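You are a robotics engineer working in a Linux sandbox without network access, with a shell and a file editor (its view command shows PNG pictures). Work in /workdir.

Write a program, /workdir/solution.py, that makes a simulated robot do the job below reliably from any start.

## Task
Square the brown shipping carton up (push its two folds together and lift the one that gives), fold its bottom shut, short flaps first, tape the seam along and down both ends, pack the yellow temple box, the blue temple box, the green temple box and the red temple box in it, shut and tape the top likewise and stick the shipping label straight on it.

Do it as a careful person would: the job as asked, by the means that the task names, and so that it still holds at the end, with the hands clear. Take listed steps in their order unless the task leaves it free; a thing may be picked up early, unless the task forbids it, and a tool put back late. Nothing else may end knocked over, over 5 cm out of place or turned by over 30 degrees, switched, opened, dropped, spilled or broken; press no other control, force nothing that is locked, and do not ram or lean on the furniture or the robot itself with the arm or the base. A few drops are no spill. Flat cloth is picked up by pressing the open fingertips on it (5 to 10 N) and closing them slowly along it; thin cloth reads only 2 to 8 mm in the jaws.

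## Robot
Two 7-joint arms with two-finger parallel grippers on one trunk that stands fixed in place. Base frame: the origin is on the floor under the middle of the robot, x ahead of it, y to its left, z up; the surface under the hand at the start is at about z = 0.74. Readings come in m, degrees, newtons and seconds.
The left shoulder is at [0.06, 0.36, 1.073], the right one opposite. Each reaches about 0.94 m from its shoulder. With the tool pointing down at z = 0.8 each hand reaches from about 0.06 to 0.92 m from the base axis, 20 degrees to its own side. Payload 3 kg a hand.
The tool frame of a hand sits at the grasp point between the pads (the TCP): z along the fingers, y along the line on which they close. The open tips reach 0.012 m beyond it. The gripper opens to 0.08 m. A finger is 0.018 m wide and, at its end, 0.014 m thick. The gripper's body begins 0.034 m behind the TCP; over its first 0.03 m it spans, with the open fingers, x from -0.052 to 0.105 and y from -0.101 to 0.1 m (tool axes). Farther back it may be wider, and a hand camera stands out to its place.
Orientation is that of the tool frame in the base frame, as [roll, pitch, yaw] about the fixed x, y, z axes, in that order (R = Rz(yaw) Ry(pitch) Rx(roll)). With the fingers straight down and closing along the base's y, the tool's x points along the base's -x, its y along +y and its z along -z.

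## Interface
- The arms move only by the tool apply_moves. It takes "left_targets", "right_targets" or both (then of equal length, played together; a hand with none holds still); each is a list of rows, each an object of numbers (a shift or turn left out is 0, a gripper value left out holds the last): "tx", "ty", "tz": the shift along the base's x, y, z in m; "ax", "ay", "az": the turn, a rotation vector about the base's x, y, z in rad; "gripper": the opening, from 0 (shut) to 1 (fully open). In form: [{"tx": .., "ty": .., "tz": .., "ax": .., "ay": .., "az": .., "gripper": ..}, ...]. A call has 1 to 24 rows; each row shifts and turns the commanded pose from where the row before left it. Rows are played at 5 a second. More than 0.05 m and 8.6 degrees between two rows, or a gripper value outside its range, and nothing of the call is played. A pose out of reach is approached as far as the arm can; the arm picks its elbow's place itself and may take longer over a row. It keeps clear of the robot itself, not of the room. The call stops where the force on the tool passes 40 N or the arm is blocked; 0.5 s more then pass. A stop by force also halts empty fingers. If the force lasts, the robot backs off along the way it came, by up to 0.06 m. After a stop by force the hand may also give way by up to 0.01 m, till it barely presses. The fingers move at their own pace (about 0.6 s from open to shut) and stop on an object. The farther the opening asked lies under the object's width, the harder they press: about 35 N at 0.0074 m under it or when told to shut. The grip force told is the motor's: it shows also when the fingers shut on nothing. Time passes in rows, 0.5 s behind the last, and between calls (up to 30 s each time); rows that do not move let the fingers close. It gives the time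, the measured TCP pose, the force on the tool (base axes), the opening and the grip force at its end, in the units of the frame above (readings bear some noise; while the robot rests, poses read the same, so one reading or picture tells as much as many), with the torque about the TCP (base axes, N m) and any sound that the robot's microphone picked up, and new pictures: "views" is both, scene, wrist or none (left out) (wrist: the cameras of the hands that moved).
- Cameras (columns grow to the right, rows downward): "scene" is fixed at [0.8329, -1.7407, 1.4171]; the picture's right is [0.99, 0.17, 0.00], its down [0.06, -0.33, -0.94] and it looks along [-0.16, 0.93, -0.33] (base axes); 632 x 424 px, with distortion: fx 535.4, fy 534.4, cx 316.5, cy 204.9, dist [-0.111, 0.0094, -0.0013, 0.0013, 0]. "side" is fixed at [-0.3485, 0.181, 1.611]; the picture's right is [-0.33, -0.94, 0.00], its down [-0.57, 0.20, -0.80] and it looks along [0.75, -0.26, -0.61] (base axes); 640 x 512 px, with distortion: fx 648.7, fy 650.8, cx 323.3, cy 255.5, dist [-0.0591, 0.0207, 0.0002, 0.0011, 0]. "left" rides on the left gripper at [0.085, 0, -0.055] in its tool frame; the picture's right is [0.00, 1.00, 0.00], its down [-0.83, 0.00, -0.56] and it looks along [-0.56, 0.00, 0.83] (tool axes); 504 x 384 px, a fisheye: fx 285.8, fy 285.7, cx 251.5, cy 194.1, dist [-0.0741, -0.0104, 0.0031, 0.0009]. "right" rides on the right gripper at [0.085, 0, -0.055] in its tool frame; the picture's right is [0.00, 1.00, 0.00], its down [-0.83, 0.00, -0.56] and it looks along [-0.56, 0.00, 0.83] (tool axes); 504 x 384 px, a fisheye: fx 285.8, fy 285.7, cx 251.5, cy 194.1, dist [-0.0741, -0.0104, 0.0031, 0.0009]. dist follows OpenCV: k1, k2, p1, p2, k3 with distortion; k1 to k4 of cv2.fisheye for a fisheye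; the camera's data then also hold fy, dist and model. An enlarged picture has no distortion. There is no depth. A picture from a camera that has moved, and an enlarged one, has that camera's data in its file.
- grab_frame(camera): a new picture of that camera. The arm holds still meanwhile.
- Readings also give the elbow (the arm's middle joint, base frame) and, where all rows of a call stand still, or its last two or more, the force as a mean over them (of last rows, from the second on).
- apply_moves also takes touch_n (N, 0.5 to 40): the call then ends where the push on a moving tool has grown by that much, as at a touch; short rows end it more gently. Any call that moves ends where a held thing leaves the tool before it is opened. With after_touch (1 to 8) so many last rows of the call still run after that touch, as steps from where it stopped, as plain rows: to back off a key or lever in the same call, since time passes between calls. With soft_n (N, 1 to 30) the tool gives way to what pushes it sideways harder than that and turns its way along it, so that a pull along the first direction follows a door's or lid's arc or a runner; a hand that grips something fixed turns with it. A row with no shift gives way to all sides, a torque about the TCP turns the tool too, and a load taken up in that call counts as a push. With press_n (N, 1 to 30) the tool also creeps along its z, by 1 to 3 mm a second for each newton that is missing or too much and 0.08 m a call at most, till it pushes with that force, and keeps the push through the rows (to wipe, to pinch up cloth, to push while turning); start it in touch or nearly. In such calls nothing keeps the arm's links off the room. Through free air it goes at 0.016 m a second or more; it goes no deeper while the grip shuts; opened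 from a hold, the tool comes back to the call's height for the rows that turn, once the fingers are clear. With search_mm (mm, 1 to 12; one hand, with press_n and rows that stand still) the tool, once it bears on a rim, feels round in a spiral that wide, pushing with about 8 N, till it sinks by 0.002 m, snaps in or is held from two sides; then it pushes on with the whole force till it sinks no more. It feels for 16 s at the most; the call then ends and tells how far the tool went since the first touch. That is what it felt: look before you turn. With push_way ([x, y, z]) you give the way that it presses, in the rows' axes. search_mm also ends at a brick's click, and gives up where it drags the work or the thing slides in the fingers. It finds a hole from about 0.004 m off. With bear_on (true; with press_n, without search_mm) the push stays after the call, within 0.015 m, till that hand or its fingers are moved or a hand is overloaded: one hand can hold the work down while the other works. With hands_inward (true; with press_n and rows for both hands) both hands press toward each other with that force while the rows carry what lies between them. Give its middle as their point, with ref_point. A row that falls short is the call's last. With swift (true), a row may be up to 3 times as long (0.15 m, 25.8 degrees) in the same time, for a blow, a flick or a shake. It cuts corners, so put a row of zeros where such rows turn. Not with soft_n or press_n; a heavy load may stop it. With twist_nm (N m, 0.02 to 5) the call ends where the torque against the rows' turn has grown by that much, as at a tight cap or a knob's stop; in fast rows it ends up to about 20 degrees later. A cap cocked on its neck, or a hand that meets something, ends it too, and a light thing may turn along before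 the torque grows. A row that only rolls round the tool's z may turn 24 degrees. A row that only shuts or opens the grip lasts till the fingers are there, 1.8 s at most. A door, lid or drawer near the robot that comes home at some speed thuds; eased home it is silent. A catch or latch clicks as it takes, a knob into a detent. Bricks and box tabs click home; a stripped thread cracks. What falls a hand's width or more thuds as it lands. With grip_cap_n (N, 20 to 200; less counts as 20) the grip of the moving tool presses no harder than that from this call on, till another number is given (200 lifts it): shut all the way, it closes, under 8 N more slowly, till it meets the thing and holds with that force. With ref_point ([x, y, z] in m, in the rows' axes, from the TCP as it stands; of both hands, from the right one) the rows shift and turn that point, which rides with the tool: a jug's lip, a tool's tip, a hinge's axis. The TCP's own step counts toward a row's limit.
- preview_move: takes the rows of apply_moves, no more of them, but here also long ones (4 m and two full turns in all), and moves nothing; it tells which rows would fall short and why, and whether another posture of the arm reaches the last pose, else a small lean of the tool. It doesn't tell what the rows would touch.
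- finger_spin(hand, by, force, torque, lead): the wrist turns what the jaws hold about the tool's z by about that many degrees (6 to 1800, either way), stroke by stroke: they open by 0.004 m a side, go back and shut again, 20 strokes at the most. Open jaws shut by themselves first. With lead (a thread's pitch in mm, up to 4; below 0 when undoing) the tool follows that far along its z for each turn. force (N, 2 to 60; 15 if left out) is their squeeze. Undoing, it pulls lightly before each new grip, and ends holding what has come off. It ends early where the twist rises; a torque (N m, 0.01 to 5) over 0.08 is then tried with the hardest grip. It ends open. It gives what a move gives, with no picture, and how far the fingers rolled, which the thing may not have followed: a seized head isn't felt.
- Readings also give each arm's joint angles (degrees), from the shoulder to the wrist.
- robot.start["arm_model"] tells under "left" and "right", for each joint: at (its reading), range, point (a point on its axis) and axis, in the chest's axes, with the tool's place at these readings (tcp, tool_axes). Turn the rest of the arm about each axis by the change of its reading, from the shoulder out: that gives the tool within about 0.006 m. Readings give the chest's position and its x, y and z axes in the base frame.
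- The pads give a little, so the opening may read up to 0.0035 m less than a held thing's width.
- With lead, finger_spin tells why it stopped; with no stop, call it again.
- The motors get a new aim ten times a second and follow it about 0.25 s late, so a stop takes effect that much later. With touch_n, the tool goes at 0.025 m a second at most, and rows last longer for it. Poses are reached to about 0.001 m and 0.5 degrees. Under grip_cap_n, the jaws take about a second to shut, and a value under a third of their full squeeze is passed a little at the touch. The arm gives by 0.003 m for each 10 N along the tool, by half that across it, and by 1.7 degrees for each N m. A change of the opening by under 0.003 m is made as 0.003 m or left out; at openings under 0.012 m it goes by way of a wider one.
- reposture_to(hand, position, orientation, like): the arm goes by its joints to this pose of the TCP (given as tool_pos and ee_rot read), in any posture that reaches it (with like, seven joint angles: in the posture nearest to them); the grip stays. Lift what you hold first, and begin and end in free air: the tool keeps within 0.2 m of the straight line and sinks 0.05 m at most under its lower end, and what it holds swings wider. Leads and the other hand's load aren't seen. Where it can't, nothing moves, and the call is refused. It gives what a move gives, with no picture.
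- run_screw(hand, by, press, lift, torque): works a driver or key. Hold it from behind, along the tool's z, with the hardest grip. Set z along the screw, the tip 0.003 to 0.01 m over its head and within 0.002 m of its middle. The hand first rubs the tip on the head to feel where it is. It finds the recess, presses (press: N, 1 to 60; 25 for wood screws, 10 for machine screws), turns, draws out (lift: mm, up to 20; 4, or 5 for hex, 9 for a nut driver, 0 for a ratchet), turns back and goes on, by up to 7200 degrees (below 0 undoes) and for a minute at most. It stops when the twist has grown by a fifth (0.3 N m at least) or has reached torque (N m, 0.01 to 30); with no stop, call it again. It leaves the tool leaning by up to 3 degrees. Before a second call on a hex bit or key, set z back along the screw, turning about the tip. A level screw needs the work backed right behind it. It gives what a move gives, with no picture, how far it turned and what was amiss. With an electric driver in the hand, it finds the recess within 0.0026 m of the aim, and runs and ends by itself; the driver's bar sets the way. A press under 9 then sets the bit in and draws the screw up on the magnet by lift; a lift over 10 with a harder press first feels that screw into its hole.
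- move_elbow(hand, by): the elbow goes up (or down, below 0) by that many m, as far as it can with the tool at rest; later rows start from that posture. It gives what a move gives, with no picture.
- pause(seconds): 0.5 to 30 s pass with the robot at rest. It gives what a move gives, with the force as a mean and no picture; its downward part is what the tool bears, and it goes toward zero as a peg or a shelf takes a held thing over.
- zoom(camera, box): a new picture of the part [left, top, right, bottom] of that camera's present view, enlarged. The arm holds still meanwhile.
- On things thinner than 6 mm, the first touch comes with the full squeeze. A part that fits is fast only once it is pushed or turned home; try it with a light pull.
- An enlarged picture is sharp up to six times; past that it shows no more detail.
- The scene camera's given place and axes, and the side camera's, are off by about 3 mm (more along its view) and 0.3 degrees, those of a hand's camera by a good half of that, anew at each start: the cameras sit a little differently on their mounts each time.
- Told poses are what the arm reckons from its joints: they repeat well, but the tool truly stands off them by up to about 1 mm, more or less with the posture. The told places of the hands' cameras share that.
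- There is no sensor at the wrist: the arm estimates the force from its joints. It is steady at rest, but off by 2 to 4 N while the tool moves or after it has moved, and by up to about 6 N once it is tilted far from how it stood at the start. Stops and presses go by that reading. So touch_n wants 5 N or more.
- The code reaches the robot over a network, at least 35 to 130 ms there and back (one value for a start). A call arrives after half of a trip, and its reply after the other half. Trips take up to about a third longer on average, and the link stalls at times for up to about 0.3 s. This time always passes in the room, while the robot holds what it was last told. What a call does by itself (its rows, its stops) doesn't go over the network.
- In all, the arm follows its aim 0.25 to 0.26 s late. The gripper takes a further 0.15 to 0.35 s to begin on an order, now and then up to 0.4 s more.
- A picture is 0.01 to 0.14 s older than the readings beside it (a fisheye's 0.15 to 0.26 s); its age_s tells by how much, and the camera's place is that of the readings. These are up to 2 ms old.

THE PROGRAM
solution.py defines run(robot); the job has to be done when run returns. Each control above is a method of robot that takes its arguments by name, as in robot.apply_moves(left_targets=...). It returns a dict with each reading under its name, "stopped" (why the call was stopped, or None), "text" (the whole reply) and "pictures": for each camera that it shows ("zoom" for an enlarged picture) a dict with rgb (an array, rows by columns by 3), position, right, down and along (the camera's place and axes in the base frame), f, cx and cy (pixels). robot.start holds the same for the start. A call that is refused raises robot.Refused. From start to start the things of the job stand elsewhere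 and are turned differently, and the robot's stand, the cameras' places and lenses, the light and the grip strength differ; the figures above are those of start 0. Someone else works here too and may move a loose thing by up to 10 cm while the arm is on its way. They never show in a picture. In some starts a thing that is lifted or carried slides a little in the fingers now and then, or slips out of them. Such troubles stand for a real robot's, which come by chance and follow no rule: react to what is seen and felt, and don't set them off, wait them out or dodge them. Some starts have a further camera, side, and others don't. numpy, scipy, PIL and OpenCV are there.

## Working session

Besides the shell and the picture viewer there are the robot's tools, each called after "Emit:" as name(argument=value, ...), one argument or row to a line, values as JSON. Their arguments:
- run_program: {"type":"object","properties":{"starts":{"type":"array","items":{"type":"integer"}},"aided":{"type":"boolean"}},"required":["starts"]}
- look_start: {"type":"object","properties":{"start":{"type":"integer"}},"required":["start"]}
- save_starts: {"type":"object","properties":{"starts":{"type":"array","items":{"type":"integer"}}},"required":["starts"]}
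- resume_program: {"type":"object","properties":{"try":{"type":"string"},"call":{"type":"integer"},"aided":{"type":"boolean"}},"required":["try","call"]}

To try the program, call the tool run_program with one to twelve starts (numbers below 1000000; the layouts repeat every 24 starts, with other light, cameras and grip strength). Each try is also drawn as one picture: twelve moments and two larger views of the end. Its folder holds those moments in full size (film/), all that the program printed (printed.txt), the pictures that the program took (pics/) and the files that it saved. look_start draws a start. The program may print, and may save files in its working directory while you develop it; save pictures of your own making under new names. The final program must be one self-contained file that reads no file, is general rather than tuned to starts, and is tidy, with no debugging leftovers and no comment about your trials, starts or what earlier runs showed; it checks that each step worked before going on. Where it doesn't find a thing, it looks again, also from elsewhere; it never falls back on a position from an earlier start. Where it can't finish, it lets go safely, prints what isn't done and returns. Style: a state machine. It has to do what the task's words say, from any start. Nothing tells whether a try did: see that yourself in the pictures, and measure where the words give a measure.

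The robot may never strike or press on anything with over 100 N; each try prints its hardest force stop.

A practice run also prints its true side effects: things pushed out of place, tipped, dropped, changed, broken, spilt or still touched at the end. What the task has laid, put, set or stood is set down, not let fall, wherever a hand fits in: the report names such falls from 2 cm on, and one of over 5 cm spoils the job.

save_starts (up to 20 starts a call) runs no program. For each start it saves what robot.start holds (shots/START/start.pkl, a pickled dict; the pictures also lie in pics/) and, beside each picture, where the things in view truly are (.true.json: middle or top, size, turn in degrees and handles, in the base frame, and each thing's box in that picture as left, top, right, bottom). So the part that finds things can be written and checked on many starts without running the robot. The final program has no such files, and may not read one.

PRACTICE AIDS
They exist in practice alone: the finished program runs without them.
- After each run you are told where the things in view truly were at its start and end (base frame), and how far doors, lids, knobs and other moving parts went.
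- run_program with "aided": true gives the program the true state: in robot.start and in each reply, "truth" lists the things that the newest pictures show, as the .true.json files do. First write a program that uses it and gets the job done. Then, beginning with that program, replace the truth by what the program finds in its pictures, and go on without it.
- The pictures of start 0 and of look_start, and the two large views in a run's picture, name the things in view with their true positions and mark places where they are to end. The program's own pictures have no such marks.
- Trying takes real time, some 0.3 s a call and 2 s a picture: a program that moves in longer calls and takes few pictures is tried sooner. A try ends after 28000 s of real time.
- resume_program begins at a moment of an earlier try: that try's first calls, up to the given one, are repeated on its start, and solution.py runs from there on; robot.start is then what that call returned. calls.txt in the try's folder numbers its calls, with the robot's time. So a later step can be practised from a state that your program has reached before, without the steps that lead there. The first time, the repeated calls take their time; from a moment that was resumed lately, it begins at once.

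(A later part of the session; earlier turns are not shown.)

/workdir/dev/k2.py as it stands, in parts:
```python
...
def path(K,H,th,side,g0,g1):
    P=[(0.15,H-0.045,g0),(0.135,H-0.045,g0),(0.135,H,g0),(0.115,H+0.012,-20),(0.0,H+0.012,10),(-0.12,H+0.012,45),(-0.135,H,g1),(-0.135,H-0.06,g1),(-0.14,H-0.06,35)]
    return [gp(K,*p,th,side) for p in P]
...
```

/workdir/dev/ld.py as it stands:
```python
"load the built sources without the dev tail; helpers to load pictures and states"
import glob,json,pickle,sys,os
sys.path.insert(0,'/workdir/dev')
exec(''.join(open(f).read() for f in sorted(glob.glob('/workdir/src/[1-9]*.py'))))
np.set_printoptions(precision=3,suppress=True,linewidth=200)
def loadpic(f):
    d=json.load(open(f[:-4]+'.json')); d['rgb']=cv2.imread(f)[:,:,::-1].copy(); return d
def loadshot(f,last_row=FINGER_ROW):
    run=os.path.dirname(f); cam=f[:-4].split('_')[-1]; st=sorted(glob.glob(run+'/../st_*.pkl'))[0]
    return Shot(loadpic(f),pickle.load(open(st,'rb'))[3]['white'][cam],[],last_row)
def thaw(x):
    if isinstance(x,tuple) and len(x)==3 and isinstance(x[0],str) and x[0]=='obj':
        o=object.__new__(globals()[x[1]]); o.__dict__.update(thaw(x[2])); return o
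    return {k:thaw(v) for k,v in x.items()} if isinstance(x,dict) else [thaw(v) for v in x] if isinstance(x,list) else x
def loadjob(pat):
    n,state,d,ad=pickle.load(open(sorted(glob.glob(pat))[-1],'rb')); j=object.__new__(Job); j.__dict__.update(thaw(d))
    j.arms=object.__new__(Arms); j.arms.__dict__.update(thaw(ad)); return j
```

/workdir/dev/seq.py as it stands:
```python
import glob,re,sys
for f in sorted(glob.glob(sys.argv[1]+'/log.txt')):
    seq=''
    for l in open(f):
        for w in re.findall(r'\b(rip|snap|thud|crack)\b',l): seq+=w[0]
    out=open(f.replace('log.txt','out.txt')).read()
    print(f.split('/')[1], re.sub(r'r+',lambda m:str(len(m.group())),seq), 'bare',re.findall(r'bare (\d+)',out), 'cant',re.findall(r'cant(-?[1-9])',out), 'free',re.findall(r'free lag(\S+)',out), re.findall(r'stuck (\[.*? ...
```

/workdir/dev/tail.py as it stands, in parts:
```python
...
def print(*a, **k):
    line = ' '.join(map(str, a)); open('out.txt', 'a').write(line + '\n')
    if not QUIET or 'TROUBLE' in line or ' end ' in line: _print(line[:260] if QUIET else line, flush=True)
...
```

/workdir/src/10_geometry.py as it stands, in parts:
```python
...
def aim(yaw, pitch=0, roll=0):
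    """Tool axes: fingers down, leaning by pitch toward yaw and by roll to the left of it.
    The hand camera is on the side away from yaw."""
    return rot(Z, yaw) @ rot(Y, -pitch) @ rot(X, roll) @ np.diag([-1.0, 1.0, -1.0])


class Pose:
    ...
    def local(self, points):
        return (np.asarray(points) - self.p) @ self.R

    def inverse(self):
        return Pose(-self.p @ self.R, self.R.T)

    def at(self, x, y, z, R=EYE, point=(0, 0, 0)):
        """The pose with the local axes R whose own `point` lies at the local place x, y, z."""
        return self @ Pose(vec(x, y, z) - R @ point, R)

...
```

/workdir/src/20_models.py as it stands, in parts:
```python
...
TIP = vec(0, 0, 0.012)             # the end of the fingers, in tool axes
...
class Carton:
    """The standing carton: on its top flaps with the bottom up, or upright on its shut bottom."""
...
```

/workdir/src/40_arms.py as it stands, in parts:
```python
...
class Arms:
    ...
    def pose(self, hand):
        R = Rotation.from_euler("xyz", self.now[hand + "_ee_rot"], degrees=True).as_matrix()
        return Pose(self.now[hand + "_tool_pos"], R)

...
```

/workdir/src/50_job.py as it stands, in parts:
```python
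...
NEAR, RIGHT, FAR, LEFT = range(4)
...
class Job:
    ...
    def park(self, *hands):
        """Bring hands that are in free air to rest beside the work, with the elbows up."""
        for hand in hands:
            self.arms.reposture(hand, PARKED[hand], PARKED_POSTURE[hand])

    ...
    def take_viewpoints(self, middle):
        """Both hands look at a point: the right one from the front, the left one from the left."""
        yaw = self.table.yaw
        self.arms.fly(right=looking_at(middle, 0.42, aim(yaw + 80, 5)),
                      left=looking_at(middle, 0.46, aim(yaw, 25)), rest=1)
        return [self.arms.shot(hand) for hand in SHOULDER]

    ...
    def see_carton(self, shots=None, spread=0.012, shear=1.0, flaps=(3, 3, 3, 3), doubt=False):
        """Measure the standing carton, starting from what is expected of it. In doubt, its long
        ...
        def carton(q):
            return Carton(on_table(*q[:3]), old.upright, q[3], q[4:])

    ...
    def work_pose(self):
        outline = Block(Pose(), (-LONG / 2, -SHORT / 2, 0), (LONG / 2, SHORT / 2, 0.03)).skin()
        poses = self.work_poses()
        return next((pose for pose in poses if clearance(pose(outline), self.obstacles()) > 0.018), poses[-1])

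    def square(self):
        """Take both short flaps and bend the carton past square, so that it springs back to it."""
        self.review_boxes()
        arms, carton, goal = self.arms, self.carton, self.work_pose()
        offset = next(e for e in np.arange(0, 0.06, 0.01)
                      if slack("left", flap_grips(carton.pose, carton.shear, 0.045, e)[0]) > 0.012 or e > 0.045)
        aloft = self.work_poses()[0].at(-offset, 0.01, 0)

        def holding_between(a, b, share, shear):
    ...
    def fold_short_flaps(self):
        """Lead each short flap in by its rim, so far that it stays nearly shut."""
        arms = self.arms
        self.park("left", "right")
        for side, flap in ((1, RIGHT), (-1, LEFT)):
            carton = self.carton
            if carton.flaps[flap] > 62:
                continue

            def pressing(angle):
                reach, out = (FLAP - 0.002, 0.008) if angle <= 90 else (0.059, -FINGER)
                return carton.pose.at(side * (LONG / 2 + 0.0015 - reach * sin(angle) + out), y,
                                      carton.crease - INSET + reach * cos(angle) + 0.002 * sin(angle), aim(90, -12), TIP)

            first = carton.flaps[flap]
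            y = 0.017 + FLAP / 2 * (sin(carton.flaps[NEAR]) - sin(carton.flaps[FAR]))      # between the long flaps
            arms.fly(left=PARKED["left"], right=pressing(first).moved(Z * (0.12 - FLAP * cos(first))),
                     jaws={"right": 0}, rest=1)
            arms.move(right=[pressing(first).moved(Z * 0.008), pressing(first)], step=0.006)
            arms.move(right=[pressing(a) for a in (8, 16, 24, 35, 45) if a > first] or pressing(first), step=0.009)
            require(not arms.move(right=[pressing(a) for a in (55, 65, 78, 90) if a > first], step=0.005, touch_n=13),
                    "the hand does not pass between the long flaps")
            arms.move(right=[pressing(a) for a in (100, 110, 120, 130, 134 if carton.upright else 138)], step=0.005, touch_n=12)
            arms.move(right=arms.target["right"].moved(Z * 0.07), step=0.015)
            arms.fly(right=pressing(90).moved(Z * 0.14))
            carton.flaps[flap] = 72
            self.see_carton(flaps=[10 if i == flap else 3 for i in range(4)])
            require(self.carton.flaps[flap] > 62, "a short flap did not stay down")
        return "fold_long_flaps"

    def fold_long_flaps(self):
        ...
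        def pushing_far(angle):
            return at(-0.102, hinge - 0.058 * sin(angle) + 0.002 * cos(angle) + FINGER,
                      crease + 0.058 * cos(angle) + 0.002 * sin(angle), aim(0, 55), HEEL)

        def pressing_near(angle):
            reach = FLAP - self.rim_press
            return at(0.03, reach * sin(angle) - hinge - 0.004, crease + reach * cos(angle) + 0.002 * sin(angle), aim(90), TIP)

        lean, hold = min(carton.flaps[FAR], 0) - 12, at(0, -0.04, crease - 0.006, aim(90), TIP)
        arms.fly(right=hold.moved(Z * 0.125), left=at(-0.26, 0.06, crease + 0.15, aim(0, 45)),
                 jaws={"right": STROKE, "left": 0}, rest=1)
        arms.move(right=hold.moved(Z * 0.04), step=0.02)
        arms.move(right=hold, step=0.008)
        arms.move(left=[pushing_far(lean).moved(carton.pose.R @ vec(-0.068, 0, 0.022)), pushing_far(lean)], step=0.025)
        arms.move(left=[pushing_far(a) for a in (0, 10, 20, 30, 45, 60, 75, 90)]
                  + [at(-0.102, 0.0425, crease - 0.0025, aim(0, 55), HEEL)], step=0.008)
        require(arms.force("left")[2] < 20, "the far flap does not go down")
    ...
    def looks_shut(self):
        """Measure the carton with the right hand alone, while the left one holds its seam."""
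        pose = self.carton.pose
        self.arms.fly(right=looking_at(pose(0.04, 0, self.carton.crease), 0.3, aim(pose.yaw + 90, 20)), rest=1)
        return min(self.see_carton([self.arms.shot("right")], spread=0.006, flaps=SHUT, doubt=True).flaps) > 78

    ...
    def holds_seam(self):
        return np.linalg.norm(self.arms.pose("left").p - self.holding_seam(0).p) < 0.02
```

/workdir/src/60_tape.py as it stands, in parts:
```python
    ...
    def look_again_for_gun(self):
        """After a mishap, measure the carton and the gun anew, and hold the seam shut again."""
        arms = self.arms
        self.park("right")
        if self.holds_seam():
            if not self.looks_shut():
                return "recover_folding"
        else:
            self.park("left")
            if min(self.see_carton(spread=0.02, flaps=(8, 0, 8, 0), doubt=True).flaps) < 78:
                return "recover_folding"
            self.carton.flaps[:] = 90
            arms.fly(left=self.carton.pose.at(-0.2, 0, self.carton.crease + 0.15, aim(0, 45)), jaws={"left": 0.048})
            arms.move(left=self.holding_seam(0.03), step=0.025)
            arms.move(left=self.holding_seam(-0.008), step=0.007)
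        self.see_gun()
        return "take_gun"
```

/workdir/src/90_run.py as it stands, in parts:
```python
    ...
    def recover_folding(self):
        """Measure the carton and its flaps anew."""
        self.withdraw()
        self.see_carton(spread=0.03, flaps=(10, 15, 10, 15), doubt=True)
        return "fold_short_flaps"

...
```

Emit:
run_program(
  starts=[68,60,70,71,33,25],
  aided=true,
)

```text
start 68: the program ran to its end; ended at 1112 s after 539 calls; force stops 1, the hardest at 42 N; side effects: none; picture: runs/081_start68/film.png
truly, at the start (base frame, m): brown shipping carton middle [0.624, -0.3, 0.742], turned -30.0 degrees; yellow temple box middle [0.453, -0.145, 0.757], turned -146.0 degrees; brown shipping carton inside top [0.602, -0.339, 0.828], turned -30.0 degrees; blue temple box middle [0.495, 0.017, 0.757], turned 143.0 degrees; green temple box middle [0.58, -0.048, 0.757], turned 44.0 degrees; red temple box middle [0.378, -0.081, 0.757], turned -138.0 degrees; shipping label middle [0.618, 0.087, 0.815], turned -30.0 degrees; brown shipping carton left bottom flap middle [0.549, -0.361, 0.749], turned to 0.0 degrees (shut 90.0, open 0.0); brown shipping carton front bottom flap middle [0.578, -0.382, 0.742], turned to 0.0 degrees (shut 90.0, open 0.0); label feeder middle [0.63, 0.11, 0.777], turned -30.0 degrees; brown shipping carton left wall middle [0.594, -0.283, 0.749], turned to 2.0 degrees (shut 90.0, open 0.0); brown shipping carton left top flap middle [0.639, -0.205, 0.749], turned to 0.0 degrees (shut 90.0, open 0.0); brown shipping carton front top flap middle [0.671, -0.219, 0.742], turned to 0.0 degrees (shut 90.0, open 0.0); brown shipping carton back bottom flap middle [0.725, -0.466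, 0.752], turned to 0.0 degrees (shut 90.0, open 0.0); brown shipping carton back wall middle [0.772, -0.385, 0.752], turned to 178.0 degrees (shut 90.0, open 0.0); brown shipping carton right bottom flap middle [0.758, -0.48, 0.745], turned to -0.0 degrees (shut 90.0, open 0.0)
truly, at the end (base frame, m): brown shipping carton middle [0.67, -0.214, 0.792], turned -62.0 degrees; yellow temple box middle [0.556, -0.167, 0.764], turned -149.0 degrees; brown shipping carton inside top [0.593, -0.255, 0.748], turned -62.0 degrees; blue temple box middle [0.648, -0.321, 0.764], turned -152.0 degrees; green temple box middle [0.581, -0.201, 0.764], turned 31.0 degrees; red temple box middle [0.614, -0.259, 0.76], turned -152.0 degrees; shipping label middle [0.641, -0.254, 0.845], turned 29.0 degrees; brown shipping carton right top flap middle [0.631, -0.328, 0.839], turned to 89.9 degrees (shut 90.0, open 0.0); brown shipping carton back top flap middle [0.558, -0.282, 0.843], turned to 90.0 degrees (shut 90.0, open 0.0); brown shipping carton back wall middle [0.52, -0.302, 0.792], turned to 92.2 degrees (shut 90.0, open 0.0); brown shipping carton right wall middle [0.653, -0.365, 0.792], turned to 87.8 degrees (shut 90.0, open 0.0); brown shipping carton front top flap middle [0.632, -0.235, 0.843], turned to 90.2 degrees (shut 90.0, open 0.0); brown shipping carton left top flap middle [0.559, -0.188, 0.839], turned to 89.9 degrees (shut 90.0, open 0.0); brown shipping carton back bottom flap middle [0.558, -0.282, 0.742], turned to 90.0 degrees (shut 90.0, open 0.0)
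truly, parts that move: brown shipping carton left bottom flap turns from 90 (shut) to 0 (open) degrees: 0 at the start, 0 to 131.5 on the way, 89.7 at the end; brown shipping carton front bottom flap turns from 90 (shut) to 0 (open) degrees: 0 at the start, -1.5 to 90.3 on the way, 90 at the end; brown shipping carton left wall turns from 90 (shut) to 0 (open) degrees: 2 at the start, 2 to 131.8 on the way, 87.8 at the end; brown shipping carton left top flap turns from 90 (shut) to 0 (open) degrees: 0 at the start, -0.7 to 131.5 on the way, 89.9 at the end; brown shipping carton front top flap turns from 90 (shut) to 0 (open) degrees: 0 at the start, -3.3 to 90.4 on the way, 90.2 at the end; brown shipping carton back bottom flap turns from 90 (shut) to 0 (open) degrees: 0 at the start, -4.9 to 90.3 on the way, 90 at the end; brown shipping carton back wall turns from 90 (shut) to 0 (open) degrees: 178 at the start, 48.2 to 178 on the way, 92.2 at the end; brown shipping carton right bottom flap turns from 90 (shut) to 0 (open) degrees: -0 at the start, -0 to 129.2 on the way, 89.7 at the end
76 TROUBLE fold_long_flaps stopped in row 17 (left hand): the force on the tool passed its limit at 42 N (the readings are from after the stop); the commande ['fold_long_flaps:1024', 'move:668']
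539 end None real=1142 [] {'take_gun': 2, 'pick_box': 6, 'shift_box': 2}

start 60: the program ran to its end; ended at 1035 s after 504 calls; force stops 0; side effects: none; picture: runs/081_start60/film.png
truly, at the start (base frame, m): brown shipping carton middle [0.628, -0.2, 0.742], turned -34.0 degrees; yellow temple box middle [0.456, -0.097, 0.757], turned 40.0 degrees; brown shipping carton inside top [0.604, -0.237, 0.828], turned -34.0 degrees; blue temple box middle [0.365, -0.044, 0.757], turned -12.0 degrees; green temple box middle [0.564, -0.006, 0.757], turned 57.0 degrees; red temple box middle [0.488, 0.042, 0.757], turned 48.0 degrees; shipping label middle [0.618, 0.144, 0.815], turned -30.0 degrees; label feeder middle [0.631, 0.166, 0.777], turned -30.0 degrees; brown shipping carton left bottom flap middle [0.549, -0.255, 0.749], turned to 0.0 degrees (shut 90.0, open 0.0); brown shipping carton front bottom flap middle [0.576, -0.278, 0.742], turned to 0.0 degrees (shut 90.0, open 0.0); brown shipping carton left top flap middle [0.649, -0.106, 0.749], turned to 0.0 degrees (shut 90.0, open 0.0); brown shipping carton left wall middle [0.599, -0.18, 0.749], turned to 2.0 degrees (shut 90.0, open 0.0); brown shipping carton front top flap middle [0.681, -0.122, 0.742], turned to 0.0 degrees (shut 90.0, open 0.0); brown shipping carton back bottom flap middle [0.717, -0.372, 0.752], turned to 0.0 degrees (shut 90.0, open 0.0); brown shipping carton right bottom flap middle [0.749, -0.389, 0.745], turned to -0.0 degrees (shut 90.0, open 0.0); brown shipping carton back wall middle [0.77, -0.294, 0.752], turned to 178.0 degrees (shut 90.0, open 0.0)
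truly, at the end (base frame, m): brown shipping carton middle [0.7, -0.182, 0.792], turned -61.0 degrees; yellow temple box middle [0.593, -0.136, 0.764], turned 29.0 degrees; brown shipping carton inside top [0.624, -0.224, 0.748], turned -61.0 degrees; blue temple box middle [0.681, -0.305, 0.764], turned -151.0 degrees; green temple box middle [0.665, -0.266, 0.764], turned 29.0 degrees; red temple box middle [0.632, -0.208, 0.76], turned 29.0 degrees; shipping label middle [0.672, -0.224, 0.846], turned 31.0 degrees; brown shipping carton back top flap middle [0.589, -0.25, 0.844], turned to 88.7 degrees (shut 90.0, open 0.0); brown shipping carton right top flap middle [0.662, -0.296, 0.839], turned to 89.7 degrees (shut 90.0, open 0.0); brown shipping carton back wall middle [0.551, -0.271, 0.792], turned to 91.9 degrees (shut 90.0, open 0.0); brown shipping carton right wall middle [0.684, -0.333, 0.792], turned to 88.1 degrees (shut 90.0, open 0.0); brown shipping carton front top flap middle [0.662, -0.203, 0.844], turned to 88.8 degrees (shut 90.0, open 0.0)
truly, parts that move: brown shipping carton left bottom flap turns from 90 (shut) to 0 (open) degrees: 0 at the start, -0.1 to 128.9 on the way, 89.7 at the end; brown shipping carton front bottom flap turns from 90 (shut) to 0 (open) degrees: 0 at the start, -1.3 to 90.3 on the way, 90 at the end; brown shipping carton left top flap turns from 90 (shut) to 0 (open) degrees: 0 at the start, -0.6 to 133.4 on the way, 89.7 at the end; brown shipping carton left wall turns from 90 (shut) to 0 (open) degrees: 2 at the start, 2 to 135 on the way, 88.1 at the end; brown shipping carton front top flap turns from 90 (shut) to 0 (open) degrees: 0 at the start, -0.7 to 90.3 on the way, 88.8 at the end; brown shipping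 carton back bottom flap turns from 90 (shut) to 0 (open) degrees: 0 at the start, -5.5 to 90.3 on the way, 90 at the end; brown shipping carton right bottom flap turns from 90 (shut) to 0 (open) degrees: -0 at the start, -0.1 to 132.9 on the way, 89.7 at the end; brown shipping carton back wall turns from 90 (shut) to 0 (open) degrees: 178 at the start, 45 to 178 on the way, 91.9 at the end
360 TROUBLE take_gun stopped in row 5 (right hand): the held thing left the tool; the commanded pose is now the measured one ['take_gun:1115', 'move:668']
504 end None real=1079 [] {'take_gun': 3, 'pick_box': 4}

start 70: the program ran to its end; ended at 1014 s after 493 calls; force stops 0; side effects: none; picture: runs/081_start70/film.png
truly, at the start (base frame, m): brown shipping carton middle [0.603, -0.212, 0.742], turned -47.0 degrees; yellow temple box middle [0.454, -0.101, 0.757], turned 38.0 degrees; brown shipping carton inside top [0.571, -0.242, 0.828], turned -47.0 degrees; blue temple box middle [0.399, -0.018, 0.757], turned 40.0 degrees; green temple box middle [0.547, 0.002, 0.757], turned -154.0 degrees; red temple box middle [0.52, 0.086, 0.757], turned -131.0 degrees; shipping label middle [0.638, 0.157, 0.815], turned -31.0 degrees; brown shipping carton left bottom flap middle [0.514, -0.248, 0.749], turned to 0.0 degrees (shut 90.0, open 0.0); brown shipping carton front bottom flap middle [0.535, -0.276, 0.742], turned to 0.0 degrees (shut 90.0, open 0.0); brown shipping carton left wall middle [0.579, -0.186, 0.749], turned to 2.0 degrees (shut 90.0, open 0.0); brown shipping carton back bottom flap middle [0.652, -0.399, 0.752], turned to 0.0 degrees (shut 90.0, open 0.0); label feeder middle [0.651, 0.179, 0.777], turned -31.0 degrees;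 brown shipping carton back wall middle [0.72, -0.335, 0.752], turned to 178.0 degrees (shut 90.0, open 0.0); brown shipping carton right bottom flap middle [0.679, -0.422, 0.745], turned to -0.0 degrees (shut 90.0, open 0.0); brown shipping carton left top flap middle [0.644, -0.124, 0.749], turned to 0.0 degrees (shut 90.0, open 0.0); brown shipping carton front top flap middle [0.671, -0.147, 0.742], turned to 0.0 degrees (shut 90.0, open 0.0)
truly, at the end (base frame, m): brown shipping carton middle [0.694, -0.185, 0.792], turned -60.0 degrees; yellow temple box middle [0.583, -0.139, 0.764], turned 33.0 degrees; brown shipping carton inside top [0.619, -0.228, 0.748], turned -60.0 degrees; blue temple box middle [0.681, -0.304, 0.764], turned 29.0 degrees; green temple box middle [0.606, -0.175, 0.764], turned -147.0 degrees; red temple box middle [0.643, -0.231, 0.762], turned 30.0 degrees; shipping label middle [0.664, -0.22, 0.845], turned 30.0 degrees; brown shipping carton back top flap middle [0.584, -0.255, 0.843], turned to 90.0 degrees (shut 90.0, open 0.0); brown shipping carton right top flap middle [0.658, -0.3, 0.839], turned to 89.9 degrees (shut 90.0, open 0.0); brown shipping carton back wall middle [0.546, -0.277, 0.792], turned to 92.1 degrees (shut 90.0, open 0.0); brown shipping carton right wall middle [0.681, -0.337, 0.792], turned to 87.9 degrees (shut 90.0, open 0.0); brown shipping carton front top flap middle [0.656, -0.207, 0.843], turned to 90.1 degrees (shut 90.0, open 0.0); brown shipping carton left top flap middle [0.582, -0.162, 0.839], turned to 89.9 degrees (shut 90.0, open 0.0)
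truly, parts that move: brown shipping carton left bottom flap turns from 90 (shut) to 0 (open) degrees: 0 at the start, 0 to 134 on the way, 89.7 at the end; brown shipping carton front bottom flap turns from 90 (shut) to 0 (open) degrees: 0 at the start, -1.4 to 90.3 on the way, 90 at the end; brown shipping carton left wall turns from 90 (shut) to 0 (open) degrees: 2 at the start, 2 to 131.3 on the way, 87.9 at the end; brown shipping carton back bottom flap turns from 90 (shut) to 0 (open) degrees: 0 at the start, -5.1 to 90.3 on the way, 90 at the end; brown shipping carton back wall turns from 90 (shut) to 0 (open) degrees: 178 at the start, 48.7 to 178 on the way, 92.1 at the end; brown shipping carton right bottom flap turns from 90 (shut) to 0 (open) degrees: -0 at the start, -0.2 to 130.1 on the way, 89.7 at the end; brown shipping carton left top flap turns from 90 (shut) to 0 (open) degrees: 0 at the start, -0.7 to 131.5 on the way, 89.9 at the end; brown shipping carton front top flap turns from 90 (shut) to 0 (open) degrees: 0 at the start, -4.4 to 90.3 on the way, 90.1 at the end
493 end None real=1046 [] {'take_gun': 2, 'pick_box': 4}

start 71: the program ran to its end; ended at 1094 s after 528 calls; force stops 0; side effects: none; picture: runs/081_start71/film.png
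truly, at the start (base frame, m): brown shipping carton middle [0.563, -0.256, 0.742], turned -31.0 degrees; yellow temple box middle [0.42, -0.161, 0.757], turned 46.0 degrees; brown shipping carton inside top [0.54, -0.294, 0.828], turned -31.0 degrees; blue temple box middle [0.345, -0.053, 0.757], turned 41.0 degrees; green temple box middle [0.529, -0.051, 0.757], turned 49.0 degrees; red temple box middle [0.47, 0.061, 0.757], turned -21.0 degrees; shipping label middle [0.571, 0.098, 0.815], turned -47.0 degrees; label feeder middle [0.59, 0.116, 0.777], turned -47.0 degrees; brown shipping carton left bottom flap middle [0.487, -0.315, 0.749], turned to 0.0 degrees (shut 90.0, open 0.0); brown shipping carton front bottom flap middle [0.515, -0.336, 0.742], turned to 0.0 degrees (shut 90.0, open 0.0); brown shipping carton left wall middle [0.533, -0.238, 0.749], turned to 2.0 degrees (shut 90.0, open 0.0); brown shipping carton left top flap middle [0.58, -0.161, 0.749], turned to 0.0 degrees (shut 90.0, open 0.0); brown shipping carton back bottom flap middle [0.66, -0.425, 0.752], turned to 0.0 degrees (shut 90.0, open 0.0); brown shipping carton front top flap middle [0.612, -0.176, 0.742], turned to 0.0 degrees (shut 90.0, open 0.0); brown shipping carton back wall middle [0.709, -0.344, 0.752], turned to 178.0 degrees (shut 90.0, open 0.0); brown shipping carton right bottom flap middle [0.692, -0.439, 0.745], turned to -0.0 degrees (shut 90.0, open 0.0)
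truly, at the end (base frame, m): brown shipping carton middle [0.666, -0.216, 0.792], turned -61.0 degrees; yellow temple box middle [0.555, -0.171, 0.764], turned 35.0 degrees; brown shipping carton inside top [0.59, -0.258, 0.748], turned -61.0 degrees; blue temple box middle [0.65, -0.336, 0.764], turned 28.0 degrees; green temple box middle [0.63, -0.3, 0.764], turned 28.0 degrees; red temple box middle [0.597, -0.237, 0.762], turned 31.0 degrees; shipping label middle [0.638, -0.254, 0.846], turned 30.0 degrees; brown shipping carton right top flap middle [0.628, -0.329, 0.839], turned to 89.9 degrees (shut 90.0, open 0.0); brown shipping carton back top flap middle [0.554, -0.284, 0.843], turned to 90.0 degrees (shut 90.0, open 0.0); brown shipping carton back wall middle [0.517, -0.305, 0.792], turned to 91.8 degrees (shut 90.0, open 0.0); brown shipping carton right wall middle [0.65, -0.367, 0.792], turned to 88.2 degrees (shut 90.0, open 0.0); brown shipping carton front top flap middle [0.628, -0.237, 0.843], turned to 90.1 degrees (shut 90.0, open 0.0); brown shipping carton left top flap middle [0.554, -0.191, 0.839], turned to 89.9 degrees (shut 90.0, open 0.0); brown shipping carton back bottom flap middle [0.554, -0.284, 0.742], turned to 90.0 degrees (shut 90.0, open 0.0)
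truly, parts that move: brown shipping carton left bottom flap turns from 90 (shut) to 0 (open) degrees: 0 at the start, 0 to 130.4 on the way, 89.7 at the end; brown shipping carton front bottom flap turns from 90 (shut) to 0 (open) degrees: 0 at the start, -1.5 to 90.3 on the way, 90 at the end; brown shipping carton left wall turns from 90 (shut) to 0 (open) degrees: 2 at the start, 2 to 129.5 on the way, 88.2 at the end; brown shipping carton left top flap turns from 90 (shut) to 0 (open) degrees: 0 at the start, -0.6 to 134.2 on the way, 89.9 at the end; brown shipping carton back bottom flap turns from 90 (shut) to 0 (open) degrees: 0 at the start, -5.8 to 90.3 on the way, 90 at the end; brown shipping carton front top flap turns from 90 (shut) to 0 (open) degrees: 0 at the start, -6 to 90.3 on the way, 90.1 at the end; brown shipping carton back wall turns from 90 (shut) to 0 (open) degrees: 178 at the start, 50.5 to 178 on the way, 91.8 at the end; brown shipping carton right bottom flap turns from 90 (shut) to 0 (open) degrees: -0 at the start, -1 to 128.7 on the way, 89.7 at the end
234 TROUBLE pick_box stopped in row 4 (right hand): the held thing left the tool; the commanded pose is now the measured one ['pick_box:1518', 'move:668']
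314 TROUBLE pick_box the red box is not in the jaws ['pick_box:1519', 'require:735']
528 end None real=1143 [] {'take_gun': 2, 'pick_box': 7, 'shift_box': 1}

start 33: the program ran to its end; ended at 309 s after 158 calls; force stops 1, the hardest at 43 N; side effects: none; picture: runs/081_start33/film.png
truly, at the start (base frame, m): brown shipping carton middle [0.652, -0.176, 0.742], turned -59.0 degrees; yellow temple box middle [0.427, -0.143, 0.757], turned 56.0 degrees; brown shipping carton inside top [0.614, -0.199, 0.828], turned -59.0 degrees; blue temple box middle [0.361, -0.09, 0.757], turned -128.0 degrees; green temple box middle [0.522, -0.03, 0.757], turned -157.0 degrees; red temple box middle [0.455, 0.035, 0.757], turned 58.0 degrees; shipping label middle [0.575, 0.122, 0.815], turned -57.0 degrees; label feeder middle [0.597, 0.136, 0.777], turned -57.0 degrees; brown shipping carton back bottom flap middle [0.66, -0.37, 0.752], turned to 0.0 degrees (shut 90.0, open 0.0); brown shipping carton right bottom flap middle [0.681, -0.398, 0.745], turned to -0.0 degrees (shut 90.0, open 0.0); brown shipping carton front bottom flap middle [0.572, -0.225, 0.742], turned to 0.0 degrees (shut 90.0, open 0.0); brown shipping carton left bottom flap middle [0.557, -0.193, 0.749], turned to 0.0 degrees (shut 90.0, open 0.0); brown shipping carton back wall middle [0.74, -0.322, 0.752], turned to 178.0 degrees (shut 90.0, open 0.0); brown shipping carton right wall middle [0.758, -0.352, 0.745], turned to 2.0 degrees (shut 90.0, open 0.0); brown shipping carton left top flap middle [0.711, -0.1, 0.749], turned to 0.0 degrees (shut 90.0, open 0.0); brown shipping carton left wall middle [0.634, -0.146, 0.749], turned to 2.0 degrees (shut 90.0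, open 0.0)
truly, at the end (base frame, m): brown shipping carton middle [0.504, -0.328, 0.876], turned -47.0 degrees; yellow temple box middle [0.427, -0.143, 0.757], turned 56.0 degrees; brown shipping carton inside top [0.568, -0.269, 0.921], turned -47.0 degrees; blue temple box middle [0.361, -0.09, 0.757], turned -128.0 degrees; green temple box middle [0.522, -0.03, 0.757], turned -157.0 degrees; red temple box middle [0.455, 0.035, 0.757], turned 58.0 degrees; shipping label middle [0.575, 0.122, 0.815], turned -57.0 degrees; brown shipping carton front bottom flap middle [0.53, -0.305, 0.953], turned to 53.2 degrees (shut 90.0, open 0.0); brown shipping carton right bottom flap middle [0.625, -0.328, 0.924], turned to 88.9 degrees (shut 90.0, open 0.0); brown shipping carton right wall middle [0.653, -0.361, 0.876], turned to 87.7 degrees (shut 90.0, open 0.0); brown shipping carton back bottom flap middle [0.611, -0.238, 0.953], turned to 53.2 degrees (shut 90.0, open 0.0); brown shipping carton left bottom flap middle [0.515, -0.215, 0.924], turned to 88.9 degrees (shut 90.0, open 0.0); brown shipping carton front top flap middle [0.505, -0.328, 0.783], turned to 0.2 degrees (shut 90.0, open 0.0); brown shipping carton right top flap middle [0.653, -0.361, 0.787], turned to -0.0 degrees (shut 90.0, open 0.0); brown shipping carton back wall middle [0.636, -0.215, 0.876], turned to 92.3 degrees (shut 90.0, open 0.0); brown shipping carton left wall middle [0.487, -0.182, 0.876], turned to 87.7 degrees (shut 90.0, open 0.0)
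truly, parts that move: brown shipping carton back bottom flap turns from 90 (shut) to 0 (open) degrees: 0 at the start, -5.1 to 90.3 on the way, 53.2 at the end; brown shipping carton right bottom flap turns from 90 (shut) to 0 (open) degrees: -0 at the start, -0 to 130.5 on the way, 88.9 at the end; brown shipping carton front bottom flap turns from 90 (shut) to 0 (open) degrees: 0 at the start, -1.5 to 90.3 on the way, 53.2 at the end; brown shipping carton left bottom flap turns from 90 (shut) to 0 (open) degrees: 0 at the start, -0.2 to 131.4 on the way, 88.9 at the end; brown shipping carton back wall turns from 90 (shut) to 0 (open) degrees: 178 at the start, 48.5 to 178 on the way, 92.3 at the end; brown shipping carton right wall turns from 90 (shut) to 0 (open) degrees: 2 at the start, 2 to 131.5 on the way, 87.7 at the end; brown shipping carton left top flap turns from 90 (shut) to 0 (open) degrees: 0 at the start, -0.9 to 0 on the way, -0.7 at the end; brown shipping carton left wall turns from 90 (shut) to 0 (open) degrees: 2 at the start, 2 to 131.5 on the way, 87.7 at the end
76 TROUBLE fold_long_flaps stopped in row 17 (left hand): the force on the tool passed its limit at 43 N (the readings are from after the stop); the commande ['fold_long_flaps:1024', 'move:668']
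108 TROUBLE take_gun the robot refused reposture_to: it found no way there; nothing moved ['take_gun:1107', 'reposture:700']
116 TROUBLE take_gun the robot refused reposture_to: it found no way there; nothing moved ['take_gun:1107', 'reposture:700']
124 TROUBLE take_gun the robot refused reposture_to: it found no way there; nothing moved ['take_gun:1107', 'reposture:700']
132 TROUBLE take_gun the robot refused reposture_to: it found no way there; nothing moved ['take_gun:1107', 'reposture:700']
140 TROUBLE take_gun the robot refused reposture_to: it found no way there; nothing moved ['take_gun:1107', 'reposture:700']
143 end None real=332 ['tape its bottom', 'pack the boxes', 'fold its top', 'tape its top', 'put the tape gun back', 'stick the label on straight'] {'take_gun': 5}

start 25: the program ran to its end; ended at 1121 s after 525 calls; force stops 0; side effects: none; picture: runs/081_start25/film.png
truly, at the start (base frame, m): brown shipping carton middle [0.662, -0.24, 0.742], turned -54.0 degrees; yellow temple box middle [0.437, -0.193, 0.757], turned 55.0 degrees; brown shipping carton inside top [0.626, -0.266, 0.828], turned -54.0 degrees; blue temple box middle [0.346, -0.128, 0.757], turned 177.0 degrees; green temple box middle [0.534, -0.054, 0.757], turned -9.0 degrees; red temple box middle [0.437, -0.006, 0.757], turned 48.0 degrees; shipping label middle [0.621, 0.03, 0.815], turned -55.0 degrees; label feeder middle [0.642, 0.045, 0.777], turned -55.0 degrees; brown shipping carton left bottom flap middle [0.569, -0.264, 0.749], turned to 0.0 degrees (shut 90.0, open 0.0); brown shipping carton front bottom flap middle [0.586, -0.295, 0.742], turned to 0.0 degrees (shut 90.0, open 0.0); brown shipping carton left wall middle [0.641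, -0.212, 0.749], turned to 2.0 degrees (shut 90.0, open 0.0); brown shipping carton back bottom flap middle [0.686, -0.433, 0.752], turned to 0.0 degrees (shut 90.0, open 0.0); brown shipping carton left top flap middle [0.714, -0.159, 0.749], turned to 0.0 degrees (shut 90.0, open 0.0); brown shipping carton right bottom flap middle [0.71, -0.459, 0.745], turned to -0.0 degrees (shut 90.0, open 0.0); brown shipping carton back wall middle [0.762, -0.378, 0.752], turned to 178.0 degrees (shut 90.0, open 0.0); brown shipping carton front top flap middle [0.738, -0.185, 0.742], turned to 0.0 degrees (shut 90.0, open 0.0)
truly, at the end (base frame, m): brown shipping carton middle [0.63, -0.253, 0.792], turned -61.0 degrees; yellow temple box middle [0.523, -0.208, 0.764], turned 33.0 degrees; brown shipping carton inside top [0.554, -0.294, 0.748], turned -61.0 degrees; blue temple box middle [0.612, -0.375, 0.764], turned -152.0 degrees; green temple box middle [0.596, -0.336, 0.764], turned 28.0 degrees; red temple box middle [0.563, -0.278, 0.76], turned 29.0 degrees; shipping label middle [0.602, -0.292, 0.845], turned 29.0 degrees; brown shipping carton right top flap middle [0.592, -0.367, 0.839], turned to 89.9 degrees (shut 90.0, open 0.0); brown shipping carton back top flap middle [0.519, -0.321, 0.843], turned to 90.0 degrees (shut 90.0, open 0.0); brown shipping carton right wall middle [0.614, -0.404, 0.792], turned to 87.9 degrees (shut 90.0, open 0.0); brown shipping carton back wall middle [0.481, -0.341, 0.792], turned to 92.1 degrees (shut 90.0, open 0.0); brown shipping carton front top flap middle [0.592, -0.273, 0.843], turned to 90.1 degrees (shut 90.0, open 0.0); brown shipping carton left top flap middle [0.519, -0.227, 0.839], turned to 89.9 degrees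 (shut 90.0, open 0.0); brown shipping carton right bottom flap middle [0.592, -0.367, 0.745], turned to 89.7 degrees (shut 90.0, open 0.0); brown shipping carton back bottom flap middle [0.519, -0.321, 0.742], turned to 90.0 degrees (shut 90.0, open 0.0); brown shipping carton front bottom flap middle [0.592, -0.273, 0.742], turned to 90.0 degrees (shut 90.0, open 0.0)
truly, parts that move: brown shipping carton left bottom flap turns from 90 (shut) to 0 (open) degrees: 0 at the start, -0.3 to 131.5 on the way, 89.7 at the end; brown shipping carton front bottom flap turns from 90 (shut) to 0 (open) degrees: 0 at the start, -1.5 to 90.3 on the way, 90 at the end; brown shipping carton left wall turns from 90 (shut) to 0 (open) degrees: 2 at the start, 2 to 131.8 on the way, 87.9 at the end; brown shipping carton back bottom flap turns from 90 (shut) to 0 (open) degrees: 0 at the start, -4.9 to 90.3 on the way, 90 at the end; brown shipping carton left top flap turns from 90 (shut) to 0 (open) degrees: 0 at the start, -0.7 to 133 on the way, 89.9 at the end; brown shipping carton right bottom flap turns from 90 (shut) to 0 (open) degrees: -0 at the start, -0.4 to 132.8 on the way, 89.7 at the end; brown shipping carton back wall turns from 90 (shut) to 0 (open) degrees: 178 at the start, 48.2 to 178 on the way, 92.1 at the end; brown shipping carton front top flap turns from 90 (shut) to 0 (open) degrees: 0 at the start, -3.3 to 90.3 on the way, 90.1 at the end
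237 TROUBLE pick_box the blue box is not in the jaws ['pick_box:1519', 'require:735']
525 end None real=1141 [] {'take_gun': 3, 'pick_box': 6, 'shift_box': 1}
```

```bash
cd /workdir; for s in 68 33 60; do echo == $s; sed -n '72,76p' runs/081_start$s/log.txt | cut -c1-250; done; grep -n -A22 "^76 TROUBLE" runs/081_start33/out.txt | cut -c1-160; sed -n '104,109p' runs/081_start33/log.txt | cut -c1-200; python3 dev/seq.py 'runs/081*' | cut -c1-200
```

```text
== 68
72 apply_moves t=153.8 l[494 -10 1077] F[-2 -2 1] w0.0 q[43 -6 3 138 63 7 -69] r[562 -280 1058] F[0 2 0] w80.1 q[-5 -6 14 128 2 58 -28]    | Lb67 Lw88 Rb67  cart[-3 0] 0.7
73 apply_moves t=155.3 r[562 -280 973] F[1 1 -0] w80.1 q[-5 1 14 133 -0 46 -26]    | Lb67 Lw88 Rb67  cart[-3 0] 0.7
74 apply_moves t=156.9 r[562 -280 933] F[-0 2 3] w79.8 q[-4 5 14 135 -2 40 -25]    | Lb93 Lw88 Rb93  cart[-4 -0] 0.7
75 apply_moves t=159.0 l[627 -103 996] F[-2 -0 0] w0.0 q[46 27 -4 102 106 11 -112]    | Lb93 Lw88 Rb93  cart[-4 -0] -0.3
76 apply_moves t=162.9 l[573 -142 970] F[-0 3 5] w0.0 q[55 28 -8 102 131 10 -131]  stopped in row 17 (left hand): the force on the tool passed its limit at 42 N (the readings are from after the stop); the commanded pose is now the measured one  | Kb5
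== 33
72 apply_moves t=157.2 l[496 -5 1077] F[1 1 0] w0.0 q[42 -7 2 138 64 10 -72] r[556 -278 1058] F[-3 -0 -1] w79.9 q[-6 -7 15 128 2 58 -26]    | Lb67 Lw88 Rb67  cart[-1 3] 0.7
73 apply_moves t=158.8 r[556 -278 973] F[-1 -1 -1] w79.9 q[-6 0 15 134 0 46 -24]    | Lb67 Lw88 Rb67  cart[-1 3] 0.7
74 apply_moves t=160.4 r[556 -277 934] F[-1 1 2] w79.9 q[-6 4 15 136 -2 40 -23]    | Lb92 Lw88 Rb92  cart[-1 3] 0.7
75 apply_moves t=162.6 l[626 -103 997] F[1 3 -2] w0.0 q[46 26 -3 103 104 13 -112]    | Lb92 Lw88 Rb92  cart[-1 3] 0.7
76 apply_moves t=166.6 l[571 -140 971] F[4 6 5] w0.0 q[53 27 -6 103 128 12 -131]  stopped in row 17 (left hand): the force on the tool passed its limit at 43 N (the readings are from after the stop); the commanded pose is now the measured one  | Kb45
== 60
72 apply_moves t=150.9 r[592 -243 973] F[0 2 2] w79.9 q[-2 7 15 126 -2 48 -18]    | Lb66 Lw88 Rb68  cart[-4 -0] 0.5
73 apply_moves t=152.4 r[592 -243 934] F[1 1 6] w79.7 q[-2 10 15 128 -4 42 -17]    | Lb93 Lw88 Rb93  cart[-8 -1] 0.5
74 apply_moves t=154.6 l[665 -69 996] F[-1 1 -1] w0.0 q[39 27 -2 102 98 17 -110]    | Lb93 Lw88 Rb93  cart[-7 -0] 0.5
75 apply_moves t=158.6 l[602 -109 943] F[-4 1 4] w0.0 q[45 30 -2 103 122 14 -130]    | Kb88 Lb92 Lw88 Rb93  cart[-4 -5] 1.5
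76 apply_moves t=160.1 r[592 -243 1058] F[2 0 0] w79.9 q[-2 0 15 120 -0 59 -20]    | Kb89 Kt2 Lb90 Lw88 Rb90  cart[-4 -5] 1.5
13:76 TROUBLE fold_long_flaps stopped in row 17 (left hand): the force on the tool passed its limit at 43 N (the readings are from after the stop); the commande
14-  76  Kb45 Fb3 Ft4 Lb92 Lw88 Rb92  l[-106 48 231] F[-3 6 5] w0 e0 r[1 -43 194] F[-0 -3 0] w80 e3
15-76 recover_folding t=167 real=179
16-  82 see d[-1 -28] y-47.3 sh87 fl[0 86 93 82] s0.74 err[4 2] 0.3 Kb21 Lb78 Lw88 Rb88 
17-82 fold_short_flaps t=176 real=191
18-84 fold_long_flaps t=184 real=196
19-  98 see d[1 -0] y-47.1 sh87 fl[90 90 90 90] s0.81 err[2 4] 0.1 Kb90 Kt2 Fb90 Lb90 Lw88 Rb90 
20-98 find_gun_home t=215 real=229
21-  100 gun y54 moved[-1 4 0] slack-39 s0.80 
22-100 take_gun t=219 real=235
23-  106 gun y29 moved[-22 17 0] slack37 s0.66 
24-108 TROUBLE take_gun the robot refused reposture_to: it found no way there; nothing moved ['take_gun:1107', 'reposture:700']
25-  108  Kb90 Kt2 Fb90 Lb90 Lw88 Rb90  l[-104 1 203] F[-3 0 21] w48 e9 r[345 40 208] F[-2 -3 1] w80 e1
26-108 recover_taping t=235 real=251
27-109 look_again_for_gun t=236 real=252
28-  112 see d[0 1] y-47.1 sh87 fl[90 90 90 90] s0.82 err[2 4] 0.1 Kb90 Kt2 Fb90 Lb90 Lw88 Rb90 
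29-  114 gun y29 moved[-23 17 0] slack39 s0.68 
30-114 take_gun t=247 real=266
31-116 TROUBLE take_gun the robot refused reposture_to: it found no way there; nothing moved ['take_gun:1107', 'reposture:700']
32-  116  Kb90 Fb90 Lb90 Lw88 Rb90  l[-104 -0 203] F[-3 0 21] w48 e1 r[325 32 208] F[-0 -3 2] w80 e1
33-116 recover_taping t=251 real=270
34-117 look_again_for_gun t=253 real=272
35-  120 see d[0 0] y-47.3 sh88 fl[90 90 90 90] s0.82 err[2 4] 0.3 Kb90 Kt2 Fb90 Lb90 Lw88 Rb90 
104 apply_moves t=228.0 r[744 -549 844] F[-3 -1 -1] w79.9 q[-54 49 40 105 24 16 -86]    | Kb90 Fb90 Lb90 Lw88 Rb90  cart[-2 4] 0.1
105 apply_moves t=230.4 r[774 -470 1022] F[-4 -0 -1] w79.9 q[-8 24 -0 100 2 37 -5]    | Kb90 Kt2 Fb90 Lb90 Lw88 Rb90  cart[-2 4] 0.1
106 grab_frame t=None     | Kb90 Kt2 Fb90 Lb90 Lw88 Rb90  cart[-2 4] 0.1
107 reposture_to t=233.2 r[812 -487 973] F[-3 0 -2] w79.9 q[4 38 -21 84 32 49 48]    | Kb90 Kt2 Fb90 Lb90 Lw88 Rb90  cart[-2 4] 0.1
108 reposture_to t=234.7 r[831 -496 948] F[-3 -0 1] w79.9 q[10 46 -31 78 50 52 75]    | Kb90 Kt2 Fb90 Lb90 Lw88 Rb90  cart[-2 4] 0.1
109 apply_moves t=236.4 r[841 -507 1014] F[-2 -1 0] w79.9 q[8 45 -32 71 47 59 79]    | Kb90 Kt2 Fb90 Lb90 Lw88 Rb90  cart[-2 4] 0.1
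081_start25 19s18s1s bare ['0', '0'] cant [] free ['-0.5', '-1.2', '0.6', '1.8'] ['[17 44] 0.4']
081_start33  bare [] cant [] free [] []
081_start60 20s17s1s bare ['0', '0'] cant [] free ['0.0', '-1.4', '0.4', '2.3'] ['[21 42] 1.7']
081_start68 18s18s1s bare ['0', '0'] cant [] free ['0.5', '-0.0', '0.3', '-0.7'] ['[19 44] 0.4']
081_start70 18s18s1s bare ['0', '0'] cant [] free ['0.6', '-0.3', '-0.1', '-0.4'] ['[12 44] -0.7']
081_start71 18s18s1s bare ['0', '0'] cant [] free ['0.3', '0.9', '0.4', '2.3'] ['[17 44] 0.9']
```

```bash
cd /workdir; python3 - <<'E'
p='src/50_job.py'; s=open(p).read()
s=s.replace("at(0, -0.04, crease - 0.006, aim(90), TIP)","at(0, -0.04, crease - 0.005, aim(90, 8), TIP)")
s=s.replace('''    def square(self):''','''    def misplaced(self):
        off = self.work_pose().inverse() @ self.carton.pose
        return np.linalg.norm(off.p) > 0.02 or abs(off.yaw) > 7

    def square(self):''')
s=s.replace('''        arms = self.arms
        self.park("left", "right")
        for side, flap in ((1, RIGHT), (-1, LEFT)):''','''        arms = self.arms
        self.park("left", "right")
        if self.misplaced():
            return "bring_back"
        for side, flap in ((1, RIGHT), (-1, LEFT)):''')
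open(p,'w').write(s)

p='src/90_run.py'; s=open(p).read()
s=s.replace('''        self.see_carton(spread=0.03, flaps=(10, 15, 10, 15), doubt=True)''','''        shots = self.take_viewpoints(self.carton.pose(0, 0, self.carton.crease))
        for spread in (0.03, 0.012):
            self.see_carton(shots, spread, flaps=(10, 15, 10, 15), doubt=True)''')
open(p,'w').write(s)

p='src/60_tape.py'; s=open(p).read()
old=s[s.index("        if self.holds_seam():\n            if not self.looks_shut"):s.index("            self.carton.flaps[:] = 90\n")]
new='''        if self.holds_seam():
            if not self.looks_shut() or self.misplaced():
                return "recover_folding"
        else:
            self.park("left")
            if min(self.see_carton(spread=0.02, flaps=(8, 0, 8, 0), doubt=True).flaps) < 78 or self.misplaced():
                return "recover_folding"
'''
s=s.replace(old,new)
open(p,'w').write(s)
E
cat > dev/s5.py <<'E'
exec(open('/workdir/dev/ld.py').read())
for run in ('081_start33','081_start68','079_start5','079_start8'):
    st=sorted(glob.glob(f'runs/{run}/st_*_recover_folding.pkl'))[0]; j=loadjob(st); c=j.carton; j.carton=c=Carton(c.pose,c.upright,c.shear,c.flaps)
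    n=int(st.split('st_')[1][:3]); k=sum('grab_frame' in l for l in open(f'runs/{run}/log.txt').read().splitlines()[:n])
    fs=sorted(f for f in glob.glob(f'runs/{run}/pics/*.png') if not os.path.basename(f).startswith('000'))[k:k+2]
    shots=[loadshot(f) for f in fs]; print(run,[os.path.basename(f) for f in fs],c.flaps, [l for l in open(f'runs/{run}/out.txt') if l.startswith(f'  {n+6} see')])
    for spread in (0.03,0.012):
        try: r=j.see_carton(shots,spread,flaps=(10,15,10,15),doubt=True); print('   ',c.pose.local(r.pose.p),r.pose.yaw,r.flaps)
        except Trouble as e: print(e)
E
python3 dev/s5.py
```

```text
081_start33 ['104_left.png', '105_right.png'] [-1.867 70.214 -0.504 68.238] ['  82 see d[-1 -28] y-47.3 sh87 fl[0 86 93 82] s0.74 err[4 2] 0.3 Kb21 Lb78 Lw88 Rb88 \n']
    [-0.001 -0.028  0.   ] -47.25065065946362 [ 0.394 86.176 92.503 82.306]
    [-0.    -0.028  0.   ] -47.42437255095929 [ 0.797 93.9   22.036 80.829]
081_start68 ['104_left.png', '105_right.png'] [-1.696 67.698  0.374 69.423] ['  82 see d[-5 -16] y-47.0 sh87 fl[-1 87 33 83] s0.85 err[1 -1] 0.0 Kb31 Lb82 Lw88 Rb88 \n']
    [-0.005 -0.016  0.   ] -47.00335462129094 [-0.736 87.196 33.216 83.311]
    [-0.005 -0.016  0.   ] -47.03668276511087 [-0.986 93.43  92.891 86.877]
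079_start5 ['394_left.png', '395_right.png'] [-1.46  70.568  2.031 71.634] ['  347 see d[0 -3] y-60.4 sh91 fl[0 81 51 84] s0.86 err[-4 1] 0.4 Kb90 Ft51 Lb90 Lt89 Lw88 Rt86 \n']
    [ 0.001 -0.002  0.   ] -60.1083845407177 [-0.455 81.349 50.948 84.056]
    [ 0.001 -0.002  0.   ] -60.29361995500643 [-0.672 84.892 51.583 84.036]
079_start8 ['370_left.png', '371_right.png'] [0.683 0.276 0.302 0.004] ['  323 see d[2 -0] y-61.9 sh92 fl[16 1 0 -0] s0.82 err[-2 -1] -0.1 Kb90 Lb90 Lw88 \n']
    [0.002 0.    0.   ] -61.761432156383165 [ 1.892  1.131 -0.39  -1.36 ]
    [0.002 0.    0.   ] -61.74623942414377 [ 1.74   1.022 -0.472 -1.301]
```

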